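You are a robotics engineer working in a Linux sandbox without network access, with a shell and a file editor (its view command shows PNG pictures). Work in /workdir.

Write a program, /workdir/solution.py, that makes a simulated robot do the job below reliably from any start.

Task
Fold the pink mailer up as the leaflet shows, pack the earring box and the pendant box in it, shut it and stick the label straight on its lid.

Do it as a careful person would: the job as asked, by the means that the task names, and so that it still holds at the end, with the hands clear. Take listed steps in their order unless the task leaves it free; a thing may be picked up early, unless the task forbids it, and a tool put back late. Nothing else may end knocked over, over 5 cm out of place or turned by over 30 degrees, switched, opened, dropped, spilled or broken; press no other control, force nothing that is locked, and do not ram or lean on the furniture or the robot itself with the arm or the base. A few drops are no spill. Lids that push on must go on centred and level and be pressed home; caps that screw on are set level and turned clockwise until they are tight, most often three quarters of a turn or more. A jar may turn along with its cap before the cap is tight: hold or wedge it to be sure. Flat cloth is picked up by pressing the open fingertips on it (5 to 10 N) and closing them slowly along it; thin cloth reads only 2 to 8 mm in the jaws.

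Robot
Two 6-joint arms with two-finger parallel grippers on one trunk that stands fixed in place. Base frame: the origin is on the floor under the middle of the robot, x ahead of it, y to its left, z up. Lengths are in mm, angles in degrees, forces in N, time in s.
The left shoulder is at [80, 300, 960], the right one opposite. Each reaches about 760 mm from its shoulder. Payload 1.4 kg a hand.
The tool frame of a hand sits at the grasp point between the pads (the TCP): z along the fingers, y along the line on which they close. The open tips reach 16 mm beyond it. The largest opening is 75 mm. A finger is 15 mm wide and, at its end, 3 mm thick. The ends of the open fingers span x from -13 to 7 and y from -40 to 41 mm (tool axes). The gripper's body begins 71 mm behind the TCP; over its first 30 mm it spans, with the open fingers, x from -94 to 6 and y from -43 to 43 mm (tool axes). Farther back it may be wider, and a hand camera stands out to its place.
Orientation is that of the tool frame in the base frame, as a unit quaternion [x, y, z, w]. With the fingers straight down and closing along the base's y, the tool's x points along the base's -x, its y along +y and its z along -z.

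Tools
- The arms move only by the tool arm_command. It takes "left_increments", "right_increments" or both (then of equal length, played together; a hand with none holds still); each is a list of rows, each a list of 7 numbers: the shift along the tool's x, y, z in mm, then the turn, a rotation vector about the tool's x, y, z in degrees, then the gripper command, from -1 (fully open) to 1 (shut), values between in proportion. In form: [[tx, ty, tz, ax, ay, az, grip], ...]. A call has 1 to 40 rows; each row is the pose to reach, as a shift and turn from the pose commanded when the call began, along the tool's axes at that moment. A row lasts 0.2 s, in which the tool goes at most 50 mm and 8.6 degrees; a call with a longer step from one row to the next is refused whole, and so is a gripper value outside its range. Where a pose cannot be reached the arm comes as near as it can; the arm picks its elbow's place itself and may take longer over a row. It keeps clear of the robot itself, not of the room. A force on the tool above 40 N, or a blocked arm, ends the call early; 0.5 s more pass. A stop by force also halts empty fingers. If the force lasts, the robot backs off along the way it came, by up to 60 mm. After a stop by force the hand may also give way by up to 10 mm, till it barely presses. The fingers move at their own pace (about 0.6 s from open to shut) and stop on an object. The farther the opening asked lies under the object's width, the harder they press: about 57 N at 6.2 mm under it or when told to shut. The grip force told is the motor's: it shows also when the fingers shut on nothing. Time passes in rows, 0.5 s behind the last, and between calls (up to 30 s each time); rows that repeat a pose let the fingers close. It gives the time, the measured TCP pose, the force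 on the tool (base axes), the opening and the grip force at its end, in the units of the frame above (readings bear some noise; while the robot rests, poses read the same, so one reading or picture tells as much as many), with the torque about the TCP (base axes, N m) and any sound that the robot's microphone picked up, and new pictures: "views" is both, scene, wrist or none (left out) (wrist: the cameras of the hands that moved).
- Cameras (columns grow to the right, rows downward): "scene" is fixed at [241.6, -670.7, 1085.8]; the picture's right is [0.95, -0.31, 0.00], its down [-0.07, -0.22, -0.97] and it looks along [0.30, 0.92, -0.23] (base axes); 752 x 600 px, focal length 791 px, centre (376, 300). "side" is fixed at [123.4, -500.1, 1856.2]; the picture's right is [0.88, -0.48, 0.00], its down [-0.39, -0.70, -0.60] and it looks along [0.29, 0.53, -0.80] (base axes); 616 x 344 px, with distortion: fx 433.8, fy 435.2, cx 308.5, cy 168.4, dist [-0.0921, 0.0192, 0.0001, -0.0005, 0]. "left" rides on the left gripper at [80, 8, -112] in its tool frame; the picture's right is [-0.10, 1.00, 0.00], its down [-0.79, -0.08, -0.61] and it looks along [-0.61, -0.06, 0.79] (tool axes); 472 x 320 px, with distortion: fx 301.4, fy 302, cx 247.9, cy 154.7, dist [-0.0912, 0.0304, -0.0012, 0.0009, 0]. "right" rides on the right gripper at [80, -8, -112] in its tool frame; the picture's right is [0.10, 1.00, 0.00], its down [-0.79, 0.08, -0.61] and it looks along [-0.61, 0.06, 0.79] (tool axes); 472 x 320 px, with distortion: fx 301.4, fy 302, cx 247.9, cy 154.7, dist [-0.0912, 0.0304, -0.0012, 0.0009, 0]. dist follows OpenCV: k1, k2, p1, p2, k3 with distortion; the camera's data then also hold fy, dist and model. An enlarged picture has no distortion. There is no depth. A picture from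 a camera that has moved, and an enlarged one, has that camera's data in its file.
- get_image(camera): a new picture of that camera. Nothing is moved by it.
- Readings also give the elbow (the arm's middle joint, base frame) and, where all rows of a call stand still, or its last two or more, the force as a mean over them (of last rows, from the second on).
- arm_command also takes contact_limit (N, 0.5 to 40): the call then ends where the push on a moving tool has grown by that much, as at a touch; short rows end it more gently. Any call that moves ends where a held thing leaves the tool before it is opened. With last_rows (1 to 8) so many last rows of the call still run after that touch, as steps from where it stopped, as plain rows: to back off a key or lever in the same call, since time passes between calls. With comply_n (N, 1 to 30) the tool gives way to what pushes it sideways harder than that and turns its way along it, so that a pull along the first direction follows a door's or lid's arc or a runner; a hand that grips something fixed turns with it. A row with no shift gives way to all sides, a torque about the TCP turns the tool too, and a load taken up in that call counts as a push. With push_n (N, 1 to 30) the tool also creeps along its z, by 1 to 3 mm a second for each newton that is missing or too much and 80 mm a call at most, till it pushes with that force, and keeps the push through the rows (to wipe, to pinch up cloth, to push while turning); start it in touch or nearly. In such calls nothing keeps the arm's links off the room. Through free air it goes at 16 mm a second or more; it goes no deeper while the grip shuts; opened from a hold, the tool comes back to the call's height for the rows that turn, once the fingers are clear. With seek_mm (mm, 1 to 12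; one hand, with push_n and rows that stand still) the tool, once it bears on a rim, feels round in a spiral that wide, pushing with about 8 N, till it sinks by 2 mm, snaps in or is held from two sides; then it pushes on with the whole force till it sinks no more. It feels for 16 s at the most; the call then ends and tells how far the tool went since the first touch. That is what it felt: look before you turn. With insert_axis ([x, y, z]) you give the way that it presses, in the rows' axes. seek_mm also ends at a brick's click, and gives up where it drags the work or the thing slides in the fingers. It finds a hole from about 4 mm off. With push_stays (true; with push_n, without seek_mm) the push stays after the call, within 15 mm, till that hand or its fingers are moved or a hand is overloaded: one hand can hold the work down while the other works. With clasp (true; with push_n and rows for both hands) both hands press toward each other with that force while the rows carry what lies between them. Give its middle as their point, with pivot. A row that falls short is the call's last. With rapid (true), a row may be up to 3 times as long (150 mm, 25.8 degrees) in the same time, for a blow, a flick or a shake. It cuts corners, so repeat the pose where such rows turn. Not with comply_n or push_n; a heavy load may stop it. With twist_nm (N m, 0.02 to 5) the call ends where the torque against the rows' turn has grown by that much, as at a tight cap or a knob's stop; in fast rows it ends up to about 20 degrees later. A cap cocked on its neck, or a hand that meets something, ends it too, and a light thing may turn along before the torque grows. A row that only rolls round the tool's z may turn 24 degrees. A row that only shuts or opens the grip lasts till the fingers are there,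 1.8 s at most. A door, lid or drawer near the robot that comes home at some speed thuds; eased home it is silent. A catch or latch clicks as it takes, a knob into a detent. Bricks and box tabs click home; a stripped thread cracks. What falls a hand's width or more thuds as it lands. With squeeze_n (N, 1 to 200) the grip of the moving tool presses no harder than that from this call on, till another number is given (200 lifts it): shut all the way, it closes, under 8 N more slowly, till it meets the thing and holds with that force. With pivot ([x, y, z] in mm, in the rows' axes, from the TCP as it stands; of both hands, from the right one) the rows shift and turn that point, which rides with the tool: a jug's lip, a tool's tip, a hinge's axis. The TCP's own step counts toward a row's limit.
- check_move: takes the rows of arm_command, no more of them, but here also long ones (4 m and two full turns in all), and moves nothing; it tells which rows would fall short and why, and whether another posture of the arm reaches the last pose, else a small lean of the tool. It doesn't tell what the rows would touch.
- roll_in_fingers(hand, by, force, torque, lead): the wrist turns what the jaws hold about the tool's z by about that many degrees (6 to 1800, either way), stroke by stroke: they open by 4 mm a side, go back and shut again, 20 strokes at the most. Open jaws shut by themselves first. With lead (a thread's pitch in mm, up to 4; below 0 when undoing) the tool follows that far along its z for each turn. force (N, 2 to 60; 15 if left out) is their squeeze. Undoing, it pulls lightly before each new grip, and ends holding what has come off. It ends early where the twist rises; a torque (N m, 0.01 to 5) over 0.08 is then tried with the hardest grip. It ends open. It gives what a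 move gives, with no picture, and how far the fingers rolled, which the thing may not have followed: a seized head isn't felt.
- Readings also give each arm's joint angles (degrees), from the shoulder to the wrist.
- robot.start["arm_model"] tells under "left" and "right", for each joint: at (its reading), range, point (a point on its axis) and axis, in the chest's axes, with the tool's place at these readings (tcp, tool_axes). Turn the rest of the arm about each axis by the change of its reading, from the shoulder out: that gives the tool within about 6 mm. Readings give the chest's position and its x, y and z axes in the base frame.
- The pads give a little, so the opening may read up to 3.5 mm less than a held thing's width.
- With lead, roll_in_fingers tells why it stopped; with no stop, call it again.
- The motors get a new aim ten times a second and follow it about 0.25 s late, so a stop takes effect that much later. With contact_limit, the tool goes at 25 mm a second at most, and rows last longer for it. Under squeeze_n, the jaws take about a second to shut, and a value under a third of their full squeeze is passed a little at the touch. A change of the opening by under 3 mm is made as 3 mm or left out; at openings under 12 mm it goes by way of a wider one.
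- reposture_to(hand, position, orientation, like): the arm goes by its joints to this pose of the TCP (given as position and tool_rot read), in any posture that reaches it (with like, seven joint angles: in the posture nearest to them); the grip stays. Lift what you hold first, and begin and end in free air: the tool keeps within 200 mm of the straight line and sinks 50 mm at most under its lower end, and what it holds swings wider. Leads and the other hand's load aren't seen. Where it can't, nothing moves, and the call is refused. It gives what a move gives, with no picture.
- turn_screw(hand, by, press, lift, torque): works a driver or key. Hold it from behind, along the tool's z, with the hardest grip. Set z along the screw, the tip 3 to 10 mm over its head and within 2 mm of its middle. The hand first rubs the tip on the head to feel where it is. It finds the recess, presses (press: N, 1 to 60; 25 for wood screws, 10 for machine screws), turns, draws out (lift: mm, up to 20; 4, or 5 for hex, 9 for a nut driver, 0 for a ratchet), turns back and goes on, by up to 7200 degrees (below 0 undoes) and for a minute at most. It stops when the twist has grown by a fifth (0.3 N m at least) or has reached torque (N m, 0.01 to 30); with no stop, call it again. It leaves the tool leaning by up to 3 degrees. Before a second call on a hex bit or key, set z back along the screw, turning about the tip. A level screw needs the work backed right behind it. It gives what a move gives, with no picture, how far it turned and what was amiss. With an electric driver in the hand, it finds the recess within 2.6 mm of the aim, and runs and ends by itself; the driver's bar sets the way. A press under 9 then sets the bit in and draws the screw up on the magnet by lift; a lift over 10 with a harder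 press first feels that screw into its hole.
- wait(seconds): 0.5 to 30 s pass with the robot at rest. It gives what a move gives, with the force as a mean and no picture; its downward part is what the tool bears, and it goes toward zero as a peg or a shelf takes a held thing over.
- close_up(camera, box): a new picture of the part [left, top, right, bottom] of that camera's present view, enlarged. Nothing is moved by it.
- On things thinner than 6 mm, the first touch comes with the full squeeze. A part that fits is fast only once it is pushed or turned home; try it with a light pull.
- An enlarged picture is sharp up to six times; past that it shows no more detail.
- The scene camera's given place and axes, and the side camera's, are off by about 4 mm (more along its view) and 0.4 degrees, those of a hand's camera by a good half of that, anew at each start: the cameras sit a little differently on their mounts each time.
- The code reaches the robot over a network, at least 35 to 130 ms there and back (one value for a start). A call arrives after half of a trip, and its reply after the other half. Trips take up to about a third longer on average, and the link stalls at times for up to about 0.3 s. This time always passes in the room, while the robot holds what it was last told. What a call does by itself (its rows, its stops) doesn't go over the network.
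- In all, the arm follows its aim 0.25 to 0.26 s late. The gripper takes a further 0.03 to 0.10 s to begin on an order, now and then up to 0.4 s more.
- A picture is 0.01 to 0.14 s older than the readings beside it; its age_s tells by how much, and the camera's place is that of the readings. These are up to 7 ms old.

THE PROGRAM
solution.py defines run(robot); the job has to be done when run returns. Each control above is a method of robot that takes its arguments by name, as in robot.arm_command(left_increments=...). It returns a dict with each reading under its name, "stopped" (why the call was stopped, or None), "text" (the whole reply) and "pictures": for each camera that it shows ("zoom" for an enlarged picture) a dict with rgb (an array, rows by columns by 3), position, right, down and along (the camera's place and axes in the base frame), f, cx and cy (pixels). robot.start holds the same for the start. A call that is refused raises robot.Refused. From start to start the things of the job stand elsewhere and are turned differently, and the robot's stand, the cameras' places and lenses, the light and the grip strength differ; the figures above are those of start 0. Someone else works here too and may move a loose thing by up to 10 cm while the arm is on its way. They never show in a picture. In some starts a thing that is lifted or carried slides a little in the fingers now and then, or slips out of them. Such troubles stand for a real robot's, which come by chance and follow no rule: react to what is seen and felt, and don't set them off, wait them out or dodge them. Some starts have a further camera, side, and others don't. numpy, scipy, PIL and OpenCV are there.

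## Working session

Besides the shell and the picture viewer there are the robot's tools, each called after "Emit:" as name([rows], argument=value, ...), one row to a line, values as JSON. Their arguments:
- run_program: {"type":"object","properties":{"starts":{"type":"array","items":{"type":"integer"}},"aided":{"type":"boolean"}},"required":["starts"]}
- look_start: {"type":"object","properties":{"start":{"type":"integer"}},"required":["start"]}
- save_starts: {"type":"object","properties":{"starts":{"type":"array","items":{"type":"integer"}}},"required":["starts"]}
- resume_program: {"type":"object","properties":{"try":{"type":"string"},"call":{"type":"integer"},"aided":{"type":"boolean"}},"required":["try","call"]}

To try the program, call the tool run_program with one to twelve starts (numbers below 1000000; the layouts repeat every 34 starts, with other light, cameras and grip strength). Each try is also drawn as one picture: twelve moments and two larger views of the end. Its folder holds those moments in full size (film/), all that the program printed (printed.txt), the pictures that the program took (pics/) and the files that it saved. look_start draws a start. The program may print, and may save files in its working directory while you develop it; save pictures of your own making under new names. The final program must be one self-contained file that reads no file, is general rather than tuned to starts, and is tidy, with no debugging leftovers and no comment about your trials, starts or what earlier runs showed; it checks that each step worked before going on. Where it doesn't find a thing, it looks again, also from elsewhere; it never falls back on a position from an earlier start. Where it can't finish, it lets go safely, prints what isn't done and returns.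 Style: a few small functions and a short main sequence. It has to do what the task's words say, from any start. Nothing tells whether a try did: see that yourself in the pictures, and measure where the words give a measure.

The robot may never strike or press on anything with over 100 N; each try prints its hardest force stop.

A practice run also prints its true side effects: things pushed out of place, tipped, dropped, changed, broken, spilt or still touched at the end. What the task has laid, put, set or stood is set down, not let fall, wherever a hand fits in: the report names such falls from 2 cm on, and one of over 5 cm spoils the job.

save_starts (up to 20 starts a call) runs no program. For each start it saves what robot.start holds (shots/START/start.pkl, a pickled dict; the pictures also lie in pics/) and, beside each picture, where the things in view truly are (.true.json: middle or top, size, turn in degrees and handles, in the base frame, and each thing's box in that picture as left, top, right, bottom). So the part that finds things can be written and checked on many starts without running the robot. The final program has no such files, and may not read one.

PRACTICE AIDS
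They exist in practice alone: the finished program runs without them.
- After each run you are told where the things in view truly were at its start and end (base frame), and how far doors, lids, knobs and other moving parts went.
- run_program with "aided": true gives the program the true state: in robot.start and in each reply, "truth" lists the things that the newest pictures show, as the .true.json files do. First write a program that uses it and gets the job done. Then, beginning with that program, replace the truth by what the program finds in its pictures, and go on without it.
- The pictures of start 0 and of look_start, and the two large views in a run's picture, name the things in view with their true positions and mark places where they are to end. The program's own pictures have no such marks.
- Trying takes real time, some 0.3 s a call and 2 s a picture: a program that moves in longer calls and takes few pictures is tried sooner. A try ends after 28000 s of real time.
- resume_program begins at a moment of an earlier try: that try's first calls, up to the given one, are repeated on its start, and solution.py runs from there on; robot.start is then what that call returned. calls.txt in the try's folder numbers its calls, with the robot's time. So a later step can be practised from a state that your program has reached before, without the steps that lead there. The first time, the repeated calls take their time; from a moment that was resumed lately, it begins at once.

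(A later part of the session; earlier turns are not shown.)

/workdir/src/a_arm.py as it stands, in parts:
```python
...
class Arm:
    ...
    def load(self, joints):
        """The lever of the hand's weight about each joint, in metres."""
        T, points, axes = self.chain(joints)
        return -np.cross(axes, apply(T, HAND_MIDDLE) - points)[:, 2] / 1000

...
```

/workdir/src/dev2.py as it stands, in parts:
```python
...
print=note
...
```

```bash
cd /workdir && cat src/d_plan.py src/e_job.py
```

```text
ORIGIN = lying(0, 0, 0)
FINGER_BALLS = [(x, side * y, z, r, side) for side in (1, -1) for x, y, z, r in ((1, 0, 11, 5), (-4, 3, -22, 10), (-30, 3, -25, 10))]
HAND_BALLS = np.array(FINGER_BALLS + [(x, y, -72, 27, 0) for x in (-20, -72) for y in (20, -20)]
                      + [(88, 0, -122, 16, 0), (45, 0, -124, 10, 0), (-44, 0, -125, 32, 0), (*WRIST, 33, 0)])
RADII = np.r_[HAND_BALLS[:, 3], 32, 32, 32, 38, 33]


class Rehearsal(Body):
    """Stands in for the body, and notes where an action takes each hand and which waypoints fall together."""

    def __init__(self, body, action, *arguments):
        self.left, self.right = self.arms = [copy(arm) for arm in body.arms]
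        self.ways, self.busy, self.meetings, self.clicks = {arm: [] for arm in self.arms}, set(), [], 0
        self.result = action(self, *arguments)

    def go(self, arm, *ways, **options):
        self.busy.add(arm)
        for arm.at in ways:
            self.ways[arm].append(arm.at)
            if len(self.busy) == 2:
                self.meetings.append([len(noted) - 1 for noted in self.ways.values()])

    def hop(self, arm, end, height=110):
        self.go(arm, end.above(height), end)

    def park(self, arm, mailer):
        self.busy.discard(arm)

    def wait(self, *arguments):
        pass

    feel = expect = wait
    note = wait


def shortfall(room, wanted):
    return (1 - room / wanted).clip(0) ** 2


def motions(places):
    """The motions that take a thing from the origin to places (x, y, yaw)."""
    return np.array([lying(*place, -TABLE) for place in places])


def opened(mask, shape):
    return cv2.morphologyEx(np.uint8(mask), cv2.MORPH_OPEN, np.ones(shape)) > 0


def look_up(grid, points):
    cells = np.rint((points - GRID[0, 0])[..., :grid.ndim] / CELL).astype(int)
    return grid[tuple(np.moveaxis(cells.clip(0, np.subtract(grid.shape, 1)), -1, 0))]


class Room:
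    """The table's front edge and how high the things on the table stand."""

    def __init__(self, views, mailer, boxes, label):
        rough, x = share(views, 'plain') < 0.45, GRID[:, :1, 0]
        self.edge = x[(rough[:, 40:-40].mean(1, keepdims=True) > 0.7) & (x < mailer.frame[0, 3])].max(initial=0) - CELL
        rough &= (off_blank(mailer.frame, GRID) > 12) & (x > self.edge + 15)
        for thing, margin in [(box, 18) for box in boxes] + [(label, 35)]:
            rough &= outside(thing.faces[:1] + np.multiply.outer([[0], [margin]], X), GRID) > margin
        behind_boards = np.maximum.accumulate(opened(ndimage.maximum_filter1d(rough & (x > self.edge + 100), 5, 0, origin=2), (1, 25)), 0).cumsum(0)
        self.heights = np.max([18 * rough, 90 * opened(rough, (10, 10)), (2.2 * CELL * behind_boards).clip(0, 220),
                               66 * (outside(label.faces, GRID) < 10), 125 * (GRID[..., 0] < 168)], 0)
        self.furnish(boxes)

    def furnish(self, boxes):
        """Reckons the distance to the nearest obstacle, along the table and through the air."""
        heights = np.max([self.heights] + [22 * (outside(box.faces[:1], GRID) < 4) for box in boxes], 0)
        self.ground = CELL * signed_distance((heights > 0) & (GRID[..., 0] > self.edge) | (GRID[..., 0] < self.edge - 50)) + 4
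        heights, self.air = np.maximum(heights, 2.5 * (GRID[..., 0] < self.edge)), np.inf
        for height in np.unique(heights)[1:]:
            beside, over = np.float32(CELL * signed_distance(heights >= height))[..., None], np.float32(np.arange(0, 280, CELL) - height)
            self.air = np.minimum(self.air, np.hypot(beside.clip(0), over.clip(0)) + np.maximum(beside, over).clip(max=0) + 4)

    def crowding(self, thing, moves):
        """How much a thing would crowd its neighbours or the table's edge after each motion; from 1 on it touches."""
        shape = thing.shape()
        points = rim_points(shape, 12) * (1, 1, 0)
        points = points[np.unique(points // 12, axis=0, return_index=True)[1]]
        points = points[outside(shape[:1] if thing.size else shape, points * 1.03) > 0]
        rim, floor = ((moves[:, :3, :3] @ p.T + moves[:, :3, 3:]).swapaxes(1, 2) for p in (points, shape[0]))
        return shortfall(look_up(self.ground, rim).min(1), 12) + shortfall(floor[..., 0].min(1) - self.edge + 35, 50)

    def strain(self, rehearsal, moves):
        """How near an action comes, after each motion, to joint limits, obstacles and the other arm; from 1 on it fails."""
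        strain, bulks, fingers = np.zeros(len(moves)), [], len(FINGER_BALLS)
        for arm, ways in rehearsal.ways.items():
            if ways:
                joints, margin = arm.solve(moves[:, None] @ np.array([w.tool for w in ways]))
                hands = np.array([apply(w.tool, HAND_BALLS[:, :3] + np.outer(HAND_BALLS[:, 4], Y) * w.opening / 2) for w in ways])
                balls = np.concatenate([hands @ moves[:, None, :3, :3].swapaxes(2, 3) + moves[:, None, None, :3, 3], arm.forearm(joints)], 2)
                strain += shortfall(margin.min(1) - 1, 5) + shortfall((look_up(self.air, balls) - RADII).min((1, 2)), 14)
                WHY.append((arm.name[0], margin.min(1), (look_up(self.air, balls) - RADII).min((1, 2))))
                bulks.append(balls[:, :, fingers:])
        if rehearsal.meetings:
            a, b = (bulk[:, index] for bulk, index in zip(bulks, np.transpose(rehearsal.meetings)))
            squares = (a * a).sum(-1)[..., None] + (b * b).sum(-1)[..., None, :] - 2 * a @ b.swapaxes(2, 3)
            strain += shortfall((np.sqrt(squares.min(1)) - RADII[fingers:] - RADII[fingers:, None]).min((1, 2)), 30)
            WHY.append(('a', (np.sqrt(squares.min(1)) - RADII[fingers:] - RADII[fingers:, None]).min((1, 2))))
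        return strain


def handles(mailer):
    """The ways to grip the mailer at the origin, as side of the hand and waypoint: by a side wall or else by a back ear."""
    def standing(name):
        return [(side, ORIGIN @ np.diag([side, 1, 1, 1])) for side in (1, -1) if mailer.angles.get((name, side), 0) > 60]
    return ([(side, on_side_wall(frame, pitch)) for side, frame in standing('wall') for pitch in (45, 33)]
            or [(side, on_back_ear(frame, 0, (22 + facing * (pitch - 20) / 3, 10), pointing(90 * facing, pitch), 46))
                for (_, frame), side, facing, pitch in product(standing('back ear'), (1, -1), (1, -1), (20, 42))])


def take(body, side, grip):
    pinch(body, body.pair(side)[0], grip)


class Routes:
    """The places to which the mailer can be slid over the table, with changes of grip."""

    def __init__(self, body, room, mailer):
        here, self.handles = place_of(mailer.frame), handles(mailer)
        askew = round(((90 - here[2]) % 360 - 180) / 5)
        cells = np.array(list(product(range(-16, 17), range(-24, 25), range(min(0, askew - 8), max(0, askew + 8) + 1))))
        places = here + cells * (15, 15, 5)
        near = (abs(places[:, :2] - (435, 30)) < np.maximum((150, 200), abs(here[:2] - (435, 30)) + 20)).all(1)
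        crowding = room.crowding(mailer, motions(places[near]))
        free = crowding < max(0.8, room.crowding(mailer, motions([here]))[0] + 0.3)
        cells, places, crowding = cells[near][free], places[near][free], crowding[free]
        moves = motions(places)
        strains = np.array([room.strain(Rehearsal(body, take, *handle), moves) for handle in self.handles])
        self.handle, node = np.nonzero(strains < 0.8)
        cells, self.places, toll = cells[node], places[node], 1 + 20 * (strains + crowding)[self.handle, node]
        a, b = cKDTree(np.c_[cells, 1.25 * np.eye(len(strains))[self.handle]]).query_pairs(1.8, output_type='ndarray').T
        lengths = np.linalg.norm(cells[a] - cells[b], axis=1) + 12 * (self.handle[a] != self.handle[b])
        graph = sparse.csr_matrix((lengths * (toll[a] + toll[b]) / 2, (a, b)), (len(node),) * 2)
        self.costs, self.previous, _ = dijkstra(graph, False, np.flatnonzero(~cells.any(1)), return_predecessors=True, min_only=True)
        self.costs += 2 * abs(cells[:, 2] - askew) + abs(self.places[:, 1]) / 12
        order = np.argsort(self.costs)
        goals = order[np.unique(node[order], return_index=True)[1]]
        self.goals = thinned(goals[np.isfinite(self.costs[goals]) & (abs(cells[goals, 2] - askew) <= 8)], 1000)

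    def first_leg(self, goal):
        """The grip with which the route to a goal begins, and the places that it goes through in that grip."""
        route = [goal]
        while self.previous[route[0]] >= 0:
            route.insert(0, self.previous[route[0]])
        handle = self.handle[route[0]]
        return self.handles[handle], self.places[list(takewhile(lambda node: self.handle[node] == handle, route))]


WIDE_VIEWS = [((380, 270, 250), (75, 0, 0)), ((330, 400, 260), (80, 8, 0)), ((130, 400, 260), (100, 10, 0)), ((150, 270, 200), (100, -8, 0))]
NEAR_VIEWS = [((100, -100, 110), (130, 5, 70)), ((140, -140, 130), (120, 45, 85)), ((60, -260, 180), (145, 35, 80)),
              ((130, -120, 160), (75, -5, -25)), ((150, -50, 120), (170, 5, 20)), ((300, -170, 120), (190, 45, 70)),
              ((290, -10, 110), (170, 30, -15)), ((190, -50, 110), (110, 45, -70)), ((150, 40, 110), (140, 45, -75)),
              ((130, 30, 170), (135, 15, -85)), ((150, -130, 110), (100, 20, 0))]
ROOM_FRAME = lying(0, 0, -90)
SIDES = [(1,), (-1,)]
UNMOVED = np.eye(4)[None]
TRIES = 6


@dataclass(eq=False)
class Step:
    """An action on the mailer, the variants of its arguments, what has to be fetched for it and how else than by its creases it is checked."""
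    name: str
    action: callable
    variants: list
    fetch: callable = None
    check: callable = None
    in_place: bool = False
    needs: callable = any
    begun: bool = False


class Job:
    def __init__(self, robot):
        self.body = Body(robot)
        self.cameras = [Camera(arm.name, arm) for arm in self.body.arms] + [Camera('scene')]
        self.mailer = Thing('pink mailer', 'pink')
        self.boxes = [Thing('pendant box', 'purple', (48, 75, 18)), Thing('earring box', 'black', (50, 50, 18))]
        self.label = Thing('label', 'white', (60, 80, 0), 62)
        self.folds = {}
        self.room = self.stand = self.grasp = None

    def pictures(self, cameras):
        return [View(camera, self.body.robot.get_image(camera=camera.name)['pictures'][camera.name]) for camera in cameras]

    def tour(self, frame=ROOM_FRAME, stops=WIDE_VIEWS):
        views = []
        for point, angles in stops:
            self.body.together(frame, point, pointing(*angles))
            views += self.pictures(self.cameras[:2] if views else self.cameras)
        return views

    def survey(self):
        """Finds the things and the free table, and measures the arms' errors against the flat blank."""
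        views = self.tour()
        for camera in self.cameras:
            learn_camera(camera, views)
        self.mailer.spot(views)
        views += self.tour(lying(*np.clip(apply(self.mailer.frame, 50 * Y)[:2], (410, -50), (480, 50)), -90), NEAR_VIEWS)
        self.mailer.frame, explained = calibrate(views, self.mailer.frame)
        for arm in self.body.arms:
            arm.start_afresh(0)
        if explained < 0.75:
            raise Mishap('the views of the mailer do not agree')
        for thing in self.boxes + [self.label]:
            thing.spot(views)
            if not thing.fit([view for view in views if view.camera is self.cameras[thing is self.label]]):
                raise Mishap(f'the {thing.name} is not clear to see')
        self.room, self.stand = Room(views, self.mailer, self.boxes, self.label), self.label.frame

    def look(self):
        """Parks the hands and finds the mailer anew, with the creases that were last worked on."""
        for arm in self.body.arms:
            self.body.park(arm, self.mailer.frame)
        if not (self.mailer.follow(self.pictures(self.cameras), self.folds) or self.mailer.follow(self.tour(), self.folds)):
            raise Mishap('the mailer is not clear to see')
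        self.folds = {}
        compare(self)

    def view_from(self, arm, waypoint):
        self.body.hop(arm, waypoint)
        return self.pictures([camera for camera in self.cameras if camera.arm is arm])

    def view_of(self, thing, arm, aside=-70):
        """A hand's picture of a thing from above, with the fingers beside it."""
        x, y = thing.frame[:2, 3] - arm.points[0, :2]
        reach = np.clip(np.hypot(x, y) - 45, 230, 480)
        height = 80 + thing.height + 0.7 * max(0, np.hypot(x, y) - 515)
        frame = lying(*arm.points[0, :2], np.degrees(np.arctan2(y, x)))
        return self.view_from(arm, way(frame, (reach, aside * arm.side, height), pointing(0, (reach - 230) / 11)))

    def look_at(self, thing, arm):
        """Finds a thing anew with a hand's camera. If it is gone, it is first sought from all round."""
        for attempt, aside in enumerate((-70, -70, 70)):
            if attempt:
                thing.spot(self.tour())
            if thing.follow(self.view_of(thing, arm, aside)):
                return
        raise Mishap(f'the {thing.name} is not clear to see')

    def easiest(self, action, variants):
        """The least strain of an action at a fixed place, and the first variant of its arguments that has about that."""
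        strains = np.array([self.room.strain(Rehearsal(self.body, action, *variant), UNMOVED)[0] for variant in variants])
        return strains.min(), variants[np.argmax(strains < strains.min() + 0.14)]

    def has(self, folds):
        return all(self.mailer.angles.get(crease, 0) >= angle for crease, angle in folds.items() if angle > 0)

    def open_variants(self, step):
        """The variants of a step that are still to do, each with its rehearsal."""
        rehearsals = [(variant, Rehearsal(self.body, step.action, ORIGIN, *variant)) for variant in step.variants]
        done = [not step.check and self.has(rehearsal.result) for _, rehearsal in rehearsals]
        return [] if step.needs(done) else [pair for pair, is_done in zip(rehearsals, done) if not is_done]

    def strain(self, steps, places):
        moves = motions(places)
        return self.room.crowding(self.mailer, moves) + sum(
            np.min([self.room.strain(rehearsal, moves) for _, rehearsal in self.open_variants(step)] or [0], 0) for step in steps)

    def make_room(self, steps):
        """Slides the mailer, if the first steps are awkward where it lies, to where as many as possible are easy."""
        due = steps[:1] + list(takewhile(lambda step: step.in_place, steps[1:]))
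        for _ in range(5):
            here = self.strain(due, [place_of(self.mailer.frame)])[0]
            if here < 0.2:
                return
            routes = Routes(self.body, self.room, self.mailer)
            strains = self.strain(due, routes.places[routes.goals]) if len(routes.goals) else np.array([here])
            note(f'room here {here:.2f} best {strains.min():.2f} of {len(strains)}')
            if strains.min() > here - 0.15:
                return
            goals = routes.goals[strains < strains.min() + 0.05]
            for step in steps[len(due):]:
                easy = self.strain([step], routes.places[goals]) < 0.1
                if not easy.any():
                    break
                goals = goals[easy]
            self.slide(*routes.first_leg(goals[routes.costs[goals].argmin()]))

    def slide(self, handle, places):
        (arm, other), moves = self.body.pair(handle[0]), motions(places)
        note(f'slide {arm.name} {places[0].round()} {places[-1].round()}')
        self.body.hop(other, way(own(ROOM_FRAME, other), (430, 300, 200), pointing(90, 15)))
        pinch(self.body, arm, handle[1].carried(moves[0]))
        for part in np.array_split(moves, len(moves) // 4 + 1):
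            self.body.go(arm, *(handle[1].backed(1.5).carried(move, opening=0, speed=10) for move in part))
            self.mailer.frame = part[-1] @ ORIGIN
            self.body.feel(arm, *CARD_WIDTHS)
        let_go(self.body, arm)
        self.body.park(arm, self.mailer.frame)
        self.look()

    def do(self, steps):
        """Does the first of the steps, unless it is done already, and checks it. A fold that breaks off counts as half done at most."""
        step = steps[0]
        if self.is_done(step):
            return
        if handles(self.mailer) and not step.in_place:
            self.make_room(steps)
        variants = [(self.mailer.frame, *variant) for variant, _ in self.open_variants(step)]
        strain, arguments = self.easiest(step.action, variants)
        note(f'{step.name} {strain:.2f} {[a for a in arguments if np.ndim(a) == 0]}')
        if strain > 1.5:
            raise Mishap('there is no room for it')
        if step.fetch:
            step.fetch(arguments[-1])
        folds = Rehearsal(self.body, step.action, *arguments).result or {}
        step.begun, step.variants = True, step.variants[1:] + step.variants[:1]
        self.folds = {crease: angle / 2 for crease, angle in folds.items()}
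        step.action(self.body, *arguments)
        self.folds = folds
        if not step.in_place:
            self.look()
        if not self.is_done(step):
            raise Mishap('the pictures do not show it done')

    def is_done(self, step):
        return step.begun and step.check() if step.check else not self.open_variants(step)

    def best_grasp(self, box, axes=((PACKING, 0),)):
        self.room.furnish([other for other in self.boxes if other is not box])
        turns = range(0, 360, 90 if box.size[0] == box.size[1] else 180)
        return self.easiest(pick_box, [(box.frame @ pose(R=turn(Z, yaw + skew)), R) for R, skew in axes for yaw in turns])

    def pick(self, *grasp):
        self.grasp = grasp
        pick_box(self.body, *grasp)

    def put_aside(self, box):
        """Sets a box down where it is clear of the blank and can be taken for packing, unless it lies so already."""
        def unfitness(places):
            moves = motions(places)
            clear = np.min([off_blank(blank, moves[:, :3, 3]) for blank in blanks], 0) - max(box.size) / 2
            return self.room.strain(Rehearsal(self.body, pick_box, ORIGIN, PACKING), moves) + self.room.crowding(box, moves) + shortfall(clear, 90)
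        middle, work = pose(50 * Y), lying(max(400, self.room.edge + 130), 20, -90)
        blanks = [between(self.mailer.frame @ middle, work @ middle, t) @ inverse(middle) for t in np.linspace(0, 1, 5)]
        here = unfitness([place_of(self.best_grasp(box)[1][0])])[0]
        if here < 0.3:
            return
        self.look_at(box, self.body.left)
        strain, (source, held) = self.best_grasp(box, [(ahead(pitch, lean), skew) for lean, skew, pitch in sorted(
            product((0, 10, -10), (0, 14, -14, 26, -26), (20, 35, 48)), key=lambda v: abs(v[0]) + abs(v[1]) ** 2 / 24 + v[2] / 9)])
        places = np.array(list(product(range(int(self.room.edge) + 55, 640, 20), range(140, 520, 20), range(-150, -20, 20))))
        costs = unfitness(places) + self.room.strain(Rehearsal(self.body, pick_box, ORIGIN, held), motions(places))
        costs += np.linalg.norm(places[:, :2] - source[:2, 3], axis=1) / 2000 + abs(places[:, 2] - place_of(source)[2]) / 3000
        note(f'aside {box.name} here {here:.2f} grasp {strain:.2f} best {costs.min():.2f} {places[costs.argmin()]}')
        if costs.min() < here:
            self.pick(source, held)
            box.frame = lying(*places[costs.argmin()])
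            set_box_down(self.body, box.frame, held)

    def fetch_box(self, box, _):
        self.look_at(box, self.body.left)
        if self.best_grasp(box)[0] > 0.8:
            self.put_aside(box)
            self.look_at(box, self.body.left)
        self.pick(*self.best_grasp(box)[1])

    def is_packed(self, box):
        views = self.view_from(self.body.left, way(self.mailer.frame, (0, -35, 100), ahead(25)))
        inside = outside(self.mailer.faces[:1], GRID) < -5
        packed = share(views, box.colour, box.size[2])[inside].sum() * CELL ** 2 > 0.25 * box.size[0] * box.size[1]
        note(f'inside {share(views, box.colour, box.size[2])[inside].sum() * CELL ** 2 / box.size[0] / box.size[1]:.2f} black {share(views, "black", 18)[inside].sum() / 100:.2f}')
        self.body.park(self.body.left, self.mailer.frame)
        if packed:
            self.boxes.remove(box)
        self.room.furnish(self.boxes)
        return packed

    def is_shut(self):
        return self.mailer.seen['back'] + self.mailer.seen['lid'] > 170 and self.mailer.seen['tuck'] > 60

    def is_labelled(self):
        place = self.mailer.frame @ LABEL_PLACE
        label = replace(self.label, frame=place, height=LABEL_PLACE[2, 3])
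        found = label.fit(self.view_of(label, self.body.right))
        self.body.park(self.body.right, self.mailer.frame)
        note(f'label seen {found} {place_of(inverse(place) @ label.frame).round(1)}')
        compare(self)
        return found and np.less(apart(place, label.frame), (25, 10)).all()

    def peeling(self, grip):
        self.label.frame = self.label.frame @ pose(R=turn(Z, 180 * (self.label.frame[0, 1] < 0)))
        return self.easiest(peel_label, [(self.label.frame, grip, pitch) for pitch in (60, 66, 52, 45, 36)])

    def fetch_label(self, grip):
        self.look_at(self.label, self.body.right)
        if apart(self.stand, self.label.frame)[0] > 130:
            raise Mishap('the label is neither in its place nor on its stand')
        peel_label(self.body, *self.peeling(grip)[1])
        if self.label.fit(self.pictures(self.cameras[1:2])):
            raise Mishap('the label is still on its stand')

    def label_grips(self):
        grips = [pointing(90 + heading, 90, roll) for heading in (0, -15, 15, -30, 30) for roll in (-90, 90)]
        strains = np.array([self.peeling(grip)[0] for grip in grips])
        return [(grip,) for grip, strain in zip(grips, strains) if strain < strains.min() + 0.15]

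    def back_off(self):
        """Puts a box that is in hand back where it was, lets go of any card and draws the fingers out."""
        if self.grasp and self.body.left.at.opening == 0 and BOX_WIDTHS[0] <= self.body.left.width <= BOX_WIDTHS[1]:
            self.body.hop(self.body.left, on_box(self.grasp[0], 85, self.grasp[1], 0), 100)
            set_box_down(self.body, *self.grasp)
        for arm in self.body.arms:
            let_go(self.body, arm, 30 * (arm.at.point[2] < TABLE + 130), 30, np.clip(arm.width + 12, 30, 75))

    def insist(self, name, action, *arguments):
        for attempt in range(TRIES):
            try:
                if attempt and action != self.survey:
                    self.back_off()
                    self.look()
                return action(*arguments)
            except Mishap as mishap:
                print(f'{name}: {mishap}')
        raise Mishap(name)


def first_step():
    return Step('crease a back ear', crease_back_ear, [
        (side, pitch, across, facing, heading, *hold) for hold, pitch, heading, facing, across, side
        in product(((36, 42), (104, 49)), (22, 32, 42), (25, -20, 70, -65, 110, -110, -140), (1, -1), (1, -1), (1, -1))])


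def plan_steps(job):
    flat_side = -1 if job.has({('back ear', 1): 90}) else 1
    return [Step('stand the front wall up', crease_front_wall, [(flat_side, pitch) for pitch in (15, 27)]),
            *[Step('fold a front ear in', fold_front_ear, [side]) for side in SIDES],
            Step('crease the other back ear', crease_other_back_ear, [(flat_side,)]),
            Step('stand the back wall up and roll a side wall', raise_back_wall, SIDES[::-1]),
            Step('roll the other side wall', roll_other_wall, SIDES, needs=all),
            *[Step(f'pack the {box.name}', put_box_in, [side], partial(job.fetch_box, box), partial(job.is_packed, box))
              for box, side in zip(job.boxes, SIDES)],
            *[Step('fold a lid wing', fold_wing, [side]) for side in SIDES],
            Step('fold the tuck flap', bend_tuck, SIDES[::-1]),
            Step('shut the lid', shut_lid, SIDES, check=job.is_shut),
            Step('stick the label on', stick_label, job.label_grips(), job.fetch_label, job.is_labelled, in_place=True)]


def clear_table(job):
    for box in sorted(job.boxes, key=lambda box: job.best_grasp(box)[0]):
        job.insist(f'put the {box.name} aside', job.put_aside, box)
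    job.room.furnish(job.boxes)
    job.look()
    job.insist('crease a back ear', job.do, [first_step()])


def run(robot):
    job = Job(robot)
    try:
        job.insist('find the mailer, the boxes and the label', job.survey)
        clear_table(job)
        steps = plan_steps(job)
        for k, step in enumerate(steps):
            job.insist(step.name, job.do, steps[k:])
        print('The mailer is folded, packed, shut and labelled.')
    except (Mishap, robot.Refused) as mishap:
        print(f'Not done: {mishap}, nor the steps after that.')
        with suppress(Mishap, robot.Refused):
            job.back_off()
```

```bash
cd /workdir && ls; ls runs 2>/dev/null | tail -20; cat src/dev2.py; cat build.py; cat ns.py
```

```text
build.py
cal0.py
cal1.py
cal2.py
col.py
dry.py
dry2.py
e10.py
e11.py
e12.py
e13.py
e14.py
e15.py
e16.py
e17.py
e8.py
e9.py
ed.py
err.py
fault.txt
final.py
fw.py
g1.py
geo.py
geo0.py
hand.py
last.sh
lay.py
lg.py
lid.py
mem.py
mk.sh
mont.py
mv.py
ns.py
old
opt1.py
opt2.py
opt3.py
ov.py
pics
pry.py
pv.py
rect.py
roll.py
rooms.py
runs
shape.py
shots
solution.py
src
start0
state.py
summ.py
t1.py
t2.py
t3.py
t4.py
t5.py
tips.py
tr.py
trk.py
tucksim.py
v
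w1.py
w2.py
w3.py
w4.py
w5.py
w6.py
w7.py
w8.py
w9.py
x1.py
099_start25
099_start26
099_start27
099_start28
099_start30
099_start31
099_start32
099_start33
100_start35
100_start37
100_start38
100_start39
100_start40
100_start42
100_start44
100_start45
100_start47
100_start56
100_start58
100_start62


import pickle,base64,zlib,time,sys
np.set_printoptions(precision=2,suppress=True,linewidth=200)
LOG=[];TRUTH={};WHY=[];JOB=[];CHECK={};GAUGE=[];LAST={};DRY=False;OUT=[]
class Spy:
    def __init__(s,r):
        s.r=r;s.start=r.start;s.Refused=r.Refused;s.n=CALL0;s.note('start',{},r.start)
    def note(s,name,kw,r):
        for t in r.get('truth',[]): TRUTH[t['name'].replace('pink mailer ','')]=t
        LOG.append(dict(r,call=name,kw=kw,n=s.n,state=[[np.asarray(x).tolist() for x in(a.aim,a.trend,a.goal,a.offsets,a.at.point,a.at.R,a.at.opening,a.at.tip,a.at.push,a.base)] for j in JOB for a in j.body.arms]))
        for k in r:
            if 'out of reach' in k: note(f'SHORT {k[:5]} {r[k]}')
            if not k.startswith(('left_','right_','chest','time_s','text','stopped','pictures','truth','taken','arm_model','stops so','left hand out','right hand out','left joints','right joints')) and 'times;' not in k: note(f'!! {k} {r[k]}')
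    def __getattr__(s,name):
        def f(**kw):
            r=getattr(s.r,name)(**kw);s.n+=1;s.note(name,kw,r);return r
        return f
SHORT={'front wall':('F','front'),'back wall':('B','back'),'lid':('Lid','lid'),'tuck flap':('Tk','tuck')}
for w,sd in(('left',-1),('right',1)):
    for a,b,c in(('front ear','FE','front ear'),('back ear','BE','back ear'),('outer wall','O','wall'),('wall top','T','rim'),('inner wall','I','lining'),('lid wing','W','wing')): SHORT[f'{w} {a}']=(w[0]+b,(c,sd))
def true_frame(n='pink mailer'):
    m=TRUTH[n];F=lying(*m['centre'][:2],m['yaw']);return GAUGE[0]@F if GAUGE else F
def tuck_truth(arm):
    if DRY or 'tuck flap' not in TRUTH or 'lid' not in TRUTH: return np.eye(4)
    return own(true_frame(),arm)@pose((0,51,.75),turn(X,TRUTH.get('back wall',{'now':90})['now']-90))@pose((0,0,58.4),turn(X,TRUTH['lid']['now']))@pose((0,0,99.6),turn(X,TRUTH['tuck flap']['now']))
def brief():
    now={s:f"{TRUTH[n]['now']:.0f}" for n,(s,_) in SHORT.items() if n in TRUTH and abs(TRUTH[n]['now']-float(LAST.get(s,0)))>2.5}
    if 'pink mailer' in TRUTH and GAUGE and (p:=place_of(true_frame())) is not None and abs(p-LAST.get('p',0)).max()>2.5: LAST['p']=p;now['M']='%.0f,%.0f,%.0f'%tuple(p)
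    LAST.update(now);return ' '.join(k+v for k,v in now.items())
def note(text,frame=None,arm=None):
    if text=='SNAP': JOB[0].pictures(JOB[0].cameras)
    OUT.append(f"{LOG[-1]['n']} {text} {'' if arm is None else apply(np.linalg.inv(frame),arm.fingertip).round(1)} {brief()}")
    if DRY: sys.stdout.write(OUT[-1]+'\n')
    elif 'FH' in globals(): open('notes.txt','a').write(OUT[-1]+'\n')
print=note
Body.note=lambda s,*a:DRY or note(*a)
def compare(job):
    if DRY: return
    if 'pink mailer' not in TRUTH: return note(f"at {place_of(job.mailer.frame).round()} "+' '.join(f"{s}{job.mailer.seen[c]:.0f}" for s,c in SHORT.values() if c in job.mailer.seen))
    e=place_of(inverse(true_frame())@job.mailer.frame)
    if 'label' in TRUTH and abs((p:=place_of(inverse(true_frame()@LABEL_PLACE)@true_frame('label')))[:2]).max()<70: note(f"label {p.round(1)} z{TRUTH['label']['centre'][2]}")
    note(f"err {e.round(1)} "+' '.join(f"{s}~{job.mailer.seen.get(c,0):.0f}/{TRUTH[n]['now']:.0f}" for n,(s,c) in SHORT.items() if n in TRUTH and s[1:] not in('T','I') and abs(job.mailer.seen.get(c,0)-TRUTH[n]['now'])>(25 if 'E' in s else 7)))
def unreachable(arm,end,joints,miss):
    if miss<1 and 'unreach' not in OUT[-1]: note(f'unreachable {arm.name} {end.point.round()} {joints.round()} {miss:.0f}')
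def state(job):
    return dict(cams=[(c.error,c.grey,c.gripper) for c in job.cameras],things=[(t.frame,dict(t.angles)) for t in[job.mailer,job.label]+job.boxes],names=[b.name for b in job.boxes],room=(job.room.edge,np.uint8(job.room.heights)),gauge=list(GAUGE))
def restore(job,s):
    for a,x in zip(job.body.arms,s['arms']):
        x=[np.array(v) for v in x];a.aim,a.trend,a.goal,a.offsets=x[:4];a.at=Way(x[4],x[5],float(x[6]),x[7],x[8]);a.base=x[9]
    for c,x in zip(job.cameras,s['cams']): c.error,c.grey,c.gripper=x
    job.boxes=[b for b in job.boxes if b.name in s.get('names',b.name)]
    for t,x in zip([job.mailer,job.label]+job.boxes,s['things']): t.frame,t.angles=x
    job.room=Room.__new__(Room);job.room.edge,job.room.heights=s['room'];job.room.furnish(job.boxes);job.stand=job.label.frame;GAUGE[:]=s['gauge']
def run(robot):
    import faulthandler;global FH;FH=open('fault.txt','w');faulthandler.enable(FH)
    robot=Spy(robot);job=Job(robot);JOB[:]=[job];boxes=list(job.boxes);k=-1;note('go')
    try:
        if STATE:
            s=pickle.loads(zlib.decompress(base64.b64decode(STATE)));restore(job,s);k=s['step'];job.mailer.frame=true_frame() if s['stale'] else job.mailer.frame
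        else:
            job.insist('survey',job.survey)
            if 'pink mailer' in TRUTH: GAUGE[:]=[job.mailer.frame@inverse(true_frame())]
        if k<0 and STOP>=0: CHECK[robot.n]=dict(state(job),step=-1);clear_table(job);k=0
        if 'trial' in globals() or STOP<0: return STOP<0 or trial(job)
        left,job.boxes=job.boxes,boxes;steps=plan_steps(job);job.boxes=left
        for k in range(k,min(STOP,len(steps))):
            CHECK[robot.n]=dict(state(job),step=k);WHY.clear();job.insist(steps[k].name,job.do,steps[k:])
        note('DONE')
    except Mishap as m: note(f'GAVE UP {m}')
    finally:
        if not DRY:
            pickle.dump(LOG,open('log.pkl','wb'));pickle.dump(CHECK,open('check.pkl','wb'));open('notes.txt','w').write('\n'.join(OUT)+'\n');sys.stdout.write(OUT[-1]+'\n')
import sys,pickle,glob,zlib,base64
def source(at=None,stop=99,extra=''):
    st='';call=0
    if at:
        d,call=at.split(':');call=int(call);d=glob.glob(f'runs/{d}*')[0] if '_' not in d else 'runs/'+d
        C=pickle.load(open(d+'/check.pkl','rb'));s=C[max(k for k in C if k<=call)];s['stale']=call not in C;s['arms']=[l for l in pickle.load(open(d+'/log.pkl','rb')) if l['n']==call][0]['state']
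        st=base64.b64encode(zlib.compress(pickle.dumps(s))).decode()
    return ''.join(open(f'src/{f}.py').read() for f in('a_arm','b_see','c_fold','d_plan','e_job','dev2'))+f'STATE={st!r};CALL0={call};STOP={stop}\n'+extra
if __name__=='__main__':
    a=dict(x.split('=',1) for x in sys.argv[1:]);s=source(a.get('at'),int(a.get('stop',99)),a.get('x','')+'\n'+(open(a['f']).read() if 'f' in a else ''));compile(s,'s','exec');open('solution.py','w').write(s)
"""python ns.py RUN [starts] : notes, shortened"""
import sys,glob,re
def short(d,full=False):
    out=[]
    for l in open(d+'/notes.txt'):
        l=re.sub(r'\s+',' ',l).replace('[ ','[').replace(' ]',']').strip()
        m=re.match(r'\d+ fit \w+ (\d+) (\d+)(.*)',l)
        if m and int(m[1])>130+4*int(m[2]): l=m[3].strip()
        m=re.match(r'\d+ err \[(\S+) (\S+) (\S+)\](.*)',l)
        if m and max(abs(float(x)) for x in m.groups()[:3])<2.5: l=m[4].strip()
        if re.match(r'\d+ (go|spot.* 0\.[4-9]|spot.* 1\.)',l): l=''
        if l: out.append(l)
    return out
if __name__=='__main__':
    for d in sorted(glob.glob(f'runs/{sys.argv[1]}*')):
        sel=[a.split(':') for a in sys.argv[2:] if a.split(':')[0]==d.split('start')[1]]
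        if len(sys.argv)>2 and not sel: continue
        try: o=short(d)
        except OSError: print(d,'no notes');continue
        if not sel: o=[l for l in o if re.search(r': |GAVE|DONE|unreach|SHORT|calib|stopped|thud|\d err',l)];o=[re.sub(r'( [lr]?[A-Z][A-Za-z]{0,2}-?\d+[,\d-]*)+$','',l)[:90] for l in o]
        elif len(sel[0])>1:
            n=0;a,b=map(int,(sel[0][1:]+[9999])[:2]);o=[l for l in o if a<=(n:=int(l.split()[0]) if l.split()[0].isdigit() else n)<=b]
        print('==',d[5:],' | '.join(o))
```

```bash
cd /workdir && python ns.py 100 47:320:400 | cut -c1-220
```

```text
== 100_start47 320 (23, 109) [1.6 1.2 43.4] Tk114 | 321 held 1.3 Tk120 M372,76,-92 | 322 (38, 111) [6.2 3.2 43.4] Lid29 | 323 (49, 114) [5.4 2.6 44.1] Lid35 Tk124 lW88 | 326 (72, 114) [13.8 2.9 28.6] Lid69 Tk121 M371,81,
```

```bash
cd /workdir && python ns.py 100 47:335:400; grep -n "" runs/100_start47/calls.txt | sed -n 336,360p | cut -c1-200; cat tr.py; ls runs/100_start47 runs/100_start47/pics | tail -30
```

```text
== 100_start47 336 stick the label on 0.00 [] | 341 stopped in row 1 (right hand): the force on the tool passed its limit at 52 N (the readings are from after the stop); the commanded pose is now the measured one | 341 stick the label on: stopped in row 1 (right hand): the force on the tool passed its limit at 52 N (the readings are from after the stop); the commanded pose is now the measured one | 347 astray: 9.8 | 348 now 4.2 | 351 stick the label on 0.00 [] | 356 stopped in row 1 (right hand): the force on the tool passed its limit at 52 N (the readings are from after the stop); the commanded pose is now the measured one | 356 stick the label on: stopped in row 1 (right hand): the force on the tool passed its limit at 52 N (the readings are from after the stop); the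 commanded pose is now the measured one | 365 fit pink 600 184 | 365 fit pink 600 184 | 378 stick the label on 0.00 [] | 380 fit labe 0 9 | 380 fit labe 0 0 | 395 fit labe 179 105 | 395 fit labe 200 95
336:336 823.1 s get_image
337:337 829.9 s arm_command
338:338 830.0 s get_image
339:339 836.8 s arm_command
340:340 838.8 s arm_command
341:341 839.7 s arm_command
342:342 841.7 s arm_command
343:343 843.4 s arm_command
344:344 845.2 s arm_command
345:345 847.2 s arm_command
346:346 849.4 s arm_command
347:347 853.5 s arm_command
348:348 854.3 s reposture_to
349:349 854.3 s get_image
350:350 854.4 s get_image
351:351 854.5 s get_image
352:352 859.0 s arm_command
353:353 859.1 s get_image
354:354 865.9 s arm_command
355:355 867.9 s arm_command
356:356 868.8 s arm_command
357:357 870.9 s arm_command
358:358 872.5 s arm_command
359:359 874.5 s arm_command
360:360 876.4 s arm_command
"""python tr.py RUN from to : fingertips in the true mailer frame per call"""
import sys,pickle,types,glob,numpy as np,build
def module():
    mod=types.ModuleType('sol');sys.modules['sol']=mod;exec(compile(build.source(),'solution.py','exec'),mod.__dict__);return mod
def replay(d,g=None):
    g=g or module();L=pickle.load(open(f'runs/{d}/log.pkl','rb'));C=pickle.load(open(f'runs/{d}/check.pkl','rb'))
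    job=g.Job(types.SimpleNamespace(start=dict(pickle.load(open('shots/9/start.pkl','rb')),**L[0])));g.LOG.append({'n':0})
    for l in L[1:]:
        for t in l.get('truth',[]): g.TRUTH[t['name'].replace('pink mailer ','')]=t
        k=[k for k in C if k<=l['n']]
        if 'left_joint angles' in l: job.body.hear(l)
        if k: f=g.Room.furnish;g.Room.furnish=lambda *a:0;g.restore(job,dict(C[max(k)],arms=l['state']));g.Room.furnish=f;yield g,job,l
if __name__=='__main__':
    for g,job,l in replay(sys.argv[1]):
        b=g.brief()
        if int(sys.argv[2])<=l['n']<=int(sys.argv[3]):
            F=g.inverse(g.true_frame(*sys.argv[4:]))
            print(l['n'],l['call'][:3],*[f"{a.name[0]}{g.apply(F,a.fingertip).round(1)} want{g.apply(F,a.at.point).round(0)} w{a.width} g{l[a.name+'_grip_force']} f{(F[:3,:3]@l[a.name+'_wrist_force']).round(0)}" for a in job.body.arms if a.name+'_increments' in l['kw']],b,l.get('stopped') or '')
488_left.json
488_left.png
489_right.json
489_right.png
491_left.json
491_left.png
492_right.json
492_right.png
494_right.json
494_right.png
496_left.json
496_left.png
497_right.json
497_right.png
498_scene.json
498_scene.png
500_left.json
500_left.png
501_right.json
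501_right.png
503_left.json
503_left.png
504_right.json
504_right.png
506_left.json
506_left.png
507_right.json
507_right.png
509_right.json
509_right.png
```

```bash
cd /workdir && python tr.py 100_start47 336 358 label
```

```text
336 get  
337 arm r[ 74.6 -38.3 141.7] want[ 75. -38. 142.] w0.0 g45.6 f[-1. -4. -1.]  
338 get  
339 arm r[  8.2 -57.2  64.6] want[  9. -54.  66.] w28.2 g0.1 f[-1. -0.  2.]  
340 arm r[  8.2 -23.8  63.7] want[  9. -23.  63.] w28.2 g0.2 f[ 1. -3.  2.]  
341 arm r[  7.6 -24.9  73.7] want[  7. -37.  63.] w0.2 g59.6 f[0. 1. 0.]  stopped in row 1 (right hand): the force on the tool passed its limit at 52 N (the readings are from after the stop); the commanded pose is now the measured one
342 arm l[-596.   -76.   164.7] want[-596.  -76.  165.] w29.8 g0.1 f[ 0. -1. -0.]  
343 arm l[-605.6  -91.9  187. ] want[-605.  -91.  188.] w29.8 g0.1 f[ 1.  1. -2.]  
344 arm r[  9.9 -29.7  81.4] want[ 13. -22.  87.] w30.1 g0.0 f[ 1.  3. -2.]  
345 arm r[ 27.9 -44.7 130.5] want[ 28. -37. 137.] w30.1 g0.1 f[-2.  0. -2.]  
346 arm l[-595.4  -69.2  148.9] want[-596.  -68.  150.] w0.0 g45.8 f[-1. -1.  2.]  
347 arm r[-117.   -59.1  142.9] want[-116.  -52.  150.] w0.0 g45.7 f[ 3. -3. -1.]  
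348 rep  
349 get  
350 get  
351 get  
352 arm r[ 75.4 -35.6 142.1] want[ 75. -35. 142.] w0.0 g46.5 f[-1. -4. -0.]  
353 get  
354 arm r[  9.2 -56.2  65.2] want[  9. -54.  66.] w28.2 g0.0 f[-1.  0.  3.]  
355 arm r[  8.4 -22.5  63.8] want[  9. -23.  63.] w28.2 g0.0 f[ 0. -4.  1.]  
356 arm r[  9.3 -23.7  71.9] want[ 10. -31.  63.] w0.2 g59.0 f[ 0.  2. -2.]  stopped in row 1 (right hand): the force on the tool passed its limit at 52 N (the readings are from after the stop); the commanded pose is now the measured one
357 arm l[-596.9  -70.8  163.8] want[-597.  -70.  164.] w30.1 g0.0 f[ 0. -0. -2.]  
358 arm l[-608.   -86.6  186.9] want[-607.  -86.  188.] w30.1 g0.1 f[ 2.  0. -3.]  
```

```bash
cd /workdir && cat pv.py; python pv.py 100_start47 338 349 350 351 353; python - <<EOF
import pickle
L=pickle.load(open('runs/100_start47/log.pkl','rb'))
for l in L:
    if l['n'] in (340,341): print(l['text'][:1500]); print({k:v for k,v in l['kw'].items()})
for t in L[0]['truth']: print({k:v for k,v in t.items() if k in('name','centre','size','yaw','top')})
EOF
```

```text
"""python pv.py RUN n n n : montage of pictures by call number"""
import pickle,cv2,numpy as np,sys
L=pickle.load(open(f'/workdir/runs/{sys.argv[1]}/log.pkl','rb'));N=[int(x) for x in sys.argv[2:]]
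I=[]
for l in L:
    if l['n'] in N:
        for k,p in l.get('pictures',{}).items():
            im=np.ascontiguousarray(p['rgb']);im=cv2.resize(im,(472,320)) if k!='scene' else cv2.resize(im[140:600,20:698],(472,320));cv2.putText(im,str(l['n']),(4,16),0,.6,(255,255,0),2);I.append(im)
I+=[0*I[0]]*(-len(I)%3)
cv2.imwrite('/workdir/v/a.png',np.vstack([np.hstack(I[i:i+3]) for i in range(0,len(I),3)])[...,::-1])
time_s: 838.8
left_position: [313.8, 319.7, 914.7]
left_tool_rot: [0.253, 0.901, -0.077, 0.343]
left_wrist_force: [1.9, 1.3, 0.9]
left_torque: [-0.05, 0.03, 0.0]
left_width: 0.0
left_grip_force: 46.1
left_joint angles: [-16.3, -24.3, 0.0, 144.0, 28.3, 62.4, -39.6]
left_elbow: [-25.0, 274.8, 1201.0]
right_position: [331.4, -291.5, 817.7]
right_tool_rot: [0.696, -0.602, 0.042, -0.388]
right_wrist_force: [-3.2, -0.7, 1.6]
right_torque: [0.0, 0.04, 0.07]
right_width: 28.2
right_grip_force: 0.2
right_joint angles: [-11.4, -5.5, 0.0, 164.9, -10.4, 54.3, -99.5]
right_elbow: [55.2, -299.2, 1223.0]
right joints allow a turn about the tool's z of: [230.0, -10.0]
chest position: [-0.0, -0.1, 960.1]
chest axes: [[1.0, 0.0, 0.0], [0.0, 1.0, 0.0], [0.0, 0.0, 1.0]]
{'right_increments': [[3.3957238359277326, -14.1848523741088, 2.7540096877509086, 0.5114191176263121, 1.008873235595291, -0.28296759933534926, 0.2533333333333333], [5.405584568034277, -17.313379160231193, 5.305911247921472, 0.47659438906194806, 1.200338490135116, -0.2703964487953495, 0.2533333333333333], [6.825802529016895, -20.549665425600324, 8.020439745780891, 0.47985166214085395, 1.1870852395768219, -0.25928416555643197, 0.2533333333333333], [8.248089742882462, -23.786008283523756, 10.730200226050897, 0.48400036354343645, 1.1739272600368733, -0.24835082638755807, 0.2533333333333333], [9.672394022126008, -27.022684137641136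, 13.43560590798677, 0.48909406004298867, 1.1607897810966659, -0.2375628508185783, 0.2533333333333333], [11.098660876451081, -30.259889419214005, 16.137038781539218, 0.4951758316338171, 1.1476034350320776, -0.22688637444678744, 0.2533333333333333], [12.527310124475765, -33.499538918793746, 18.835638236395425, 0.49715657274176955, 1.1337833739642282, -0.20965901167784493, 0.2533333333333333]]}
time_s: 839.7
left_position: [314.9, 320.0, 915.3]
left_tool_rot: [0.255, 0.9, -0.075, 0.346]
left_wrist_force: [0.8, -0.9, -0.9]
left_mean force: [2.27, 1.1, 0.53]
left_torque: [0.01, -0.03, 0.02]
left_width: 0.0
left_grip_force: 45.6
left_joint angles: [-16.2, -24.4, 0.0, 144.0, 28.1, 62.5, -39.6]
left_elbow: [-26.0, 275.0, 1200.0]
right_position: [342.5, -293.2, 826.7]
right_tool_rot: [0.697, -0.59, 0.058, -0.403]
right_wrist_force: [0.8, -0.5, 0.5]
right_mean force: [-7.01, -1.72, 6.39]
right_torque: [0.03, -0.01, -0.02]
right_width: 0.2
right_grip_force: 59.6
right_joint angles: [-11.7, -5.6, 0.0, 164.1, -12.1, 53.4, -99.9]
right_elbow: [53.9, -298.9, 1222.9]
right joints allow a turn about the tool's z of: [230.0, -10.0]
chest position: [-0.0, -0.1, 960.1]
chest axes: [[1.0, 0.0, 0.0], [0.0, 1.0, 0.0], [0.0, 0.0, 1.0]]
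stops so far: 1, the hardest at 52 N
stopped in row 1 (right hand): the force on the tool passed its limit at 52 N (the readings are from after the stop); the commanded pose is now the measured one
{'right_increments': [[0.0, 0.0, 0.0, 0.0, 0.0, 0.0, 1.0], [0.0, 0.0, 0.0, 0.0, 0.0, 0.0, 1.0], [0.0, 0.0, 0.0, 0.0, 0.0, 0.0, 1.0], [0.0, 0.0, 0.0, 0.0, 0.0, 0.0, 1.0], [0.0, 0.0, 0.0, 0.0, 0.0, 0.0, 1.0]]}
{'name': 'pink mailer', 'centre': [394.0, -25.0, 741.0], 'size': [161.0, 102.0, 2.0], 'yaw': -111.0}
{'name': 'earring box', 'centre': [460.0, 312.0, 749.0], 'size': [50.0, 50.0, 18.0], 'yaw': 126.0}
{'name': 'pink mailer inside', 'top': [397.0, -27.0, 742.0], 'size': [122.0, 76.0], 'yaw': -111.0}
{'name': 'pendant box', 'centre': [605.0, 249.0, 749.0], 'size': [48.0, 75.0, 18.0], 'yaw': -171.0}
{'name': 'label', 'centre': [367.0, -281.0, 802.0], 'size': [60.0, 80.0, 0.0], 'yaw': -91.0}
{'name': 'pink mailer right front ear', 'centre': [284.0, -91.0, 741.0]}
{'name': 'pink mailer right outer wall', 'centre': [354.0, -128.0, 741.0]}
{'name': 'pink mailer right wall top', 'centre': [343.0, -157.0, 741.0]}
{'name': 'pink mailer front wall', 'centre': [319.0, 3.0, 741.0]}
{'name': 'pink mailer right inner wall', 'centre': [332.0, -186.0, 741.0]}
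{'name': 'daisy clay bead', 'centre': [385.0, 370.0, 748.0], 'size': [18.0, 18.0, 16.0], 'yaw': -90.0}
{'name': 'pink mailer right back ear', 'centre': [431.0, -147.0, 741.0]}
{'name': 'white clay bead', 'centre': [455.0, 370.0, 745.0], 'size': [14.0, 14.0, 10.0], 'yaw': -90.0}
{'name': 'pink mailer left inner wall', 'centre': [456.0, 135.0, 741.0]}
{'name': 'pink mailer back wall', 'centre': [468.0, -54.0, 741.0]}
{'name': 'pink mailer left wall top', 'centre': [445.0, 107.0, 741.0]}
```

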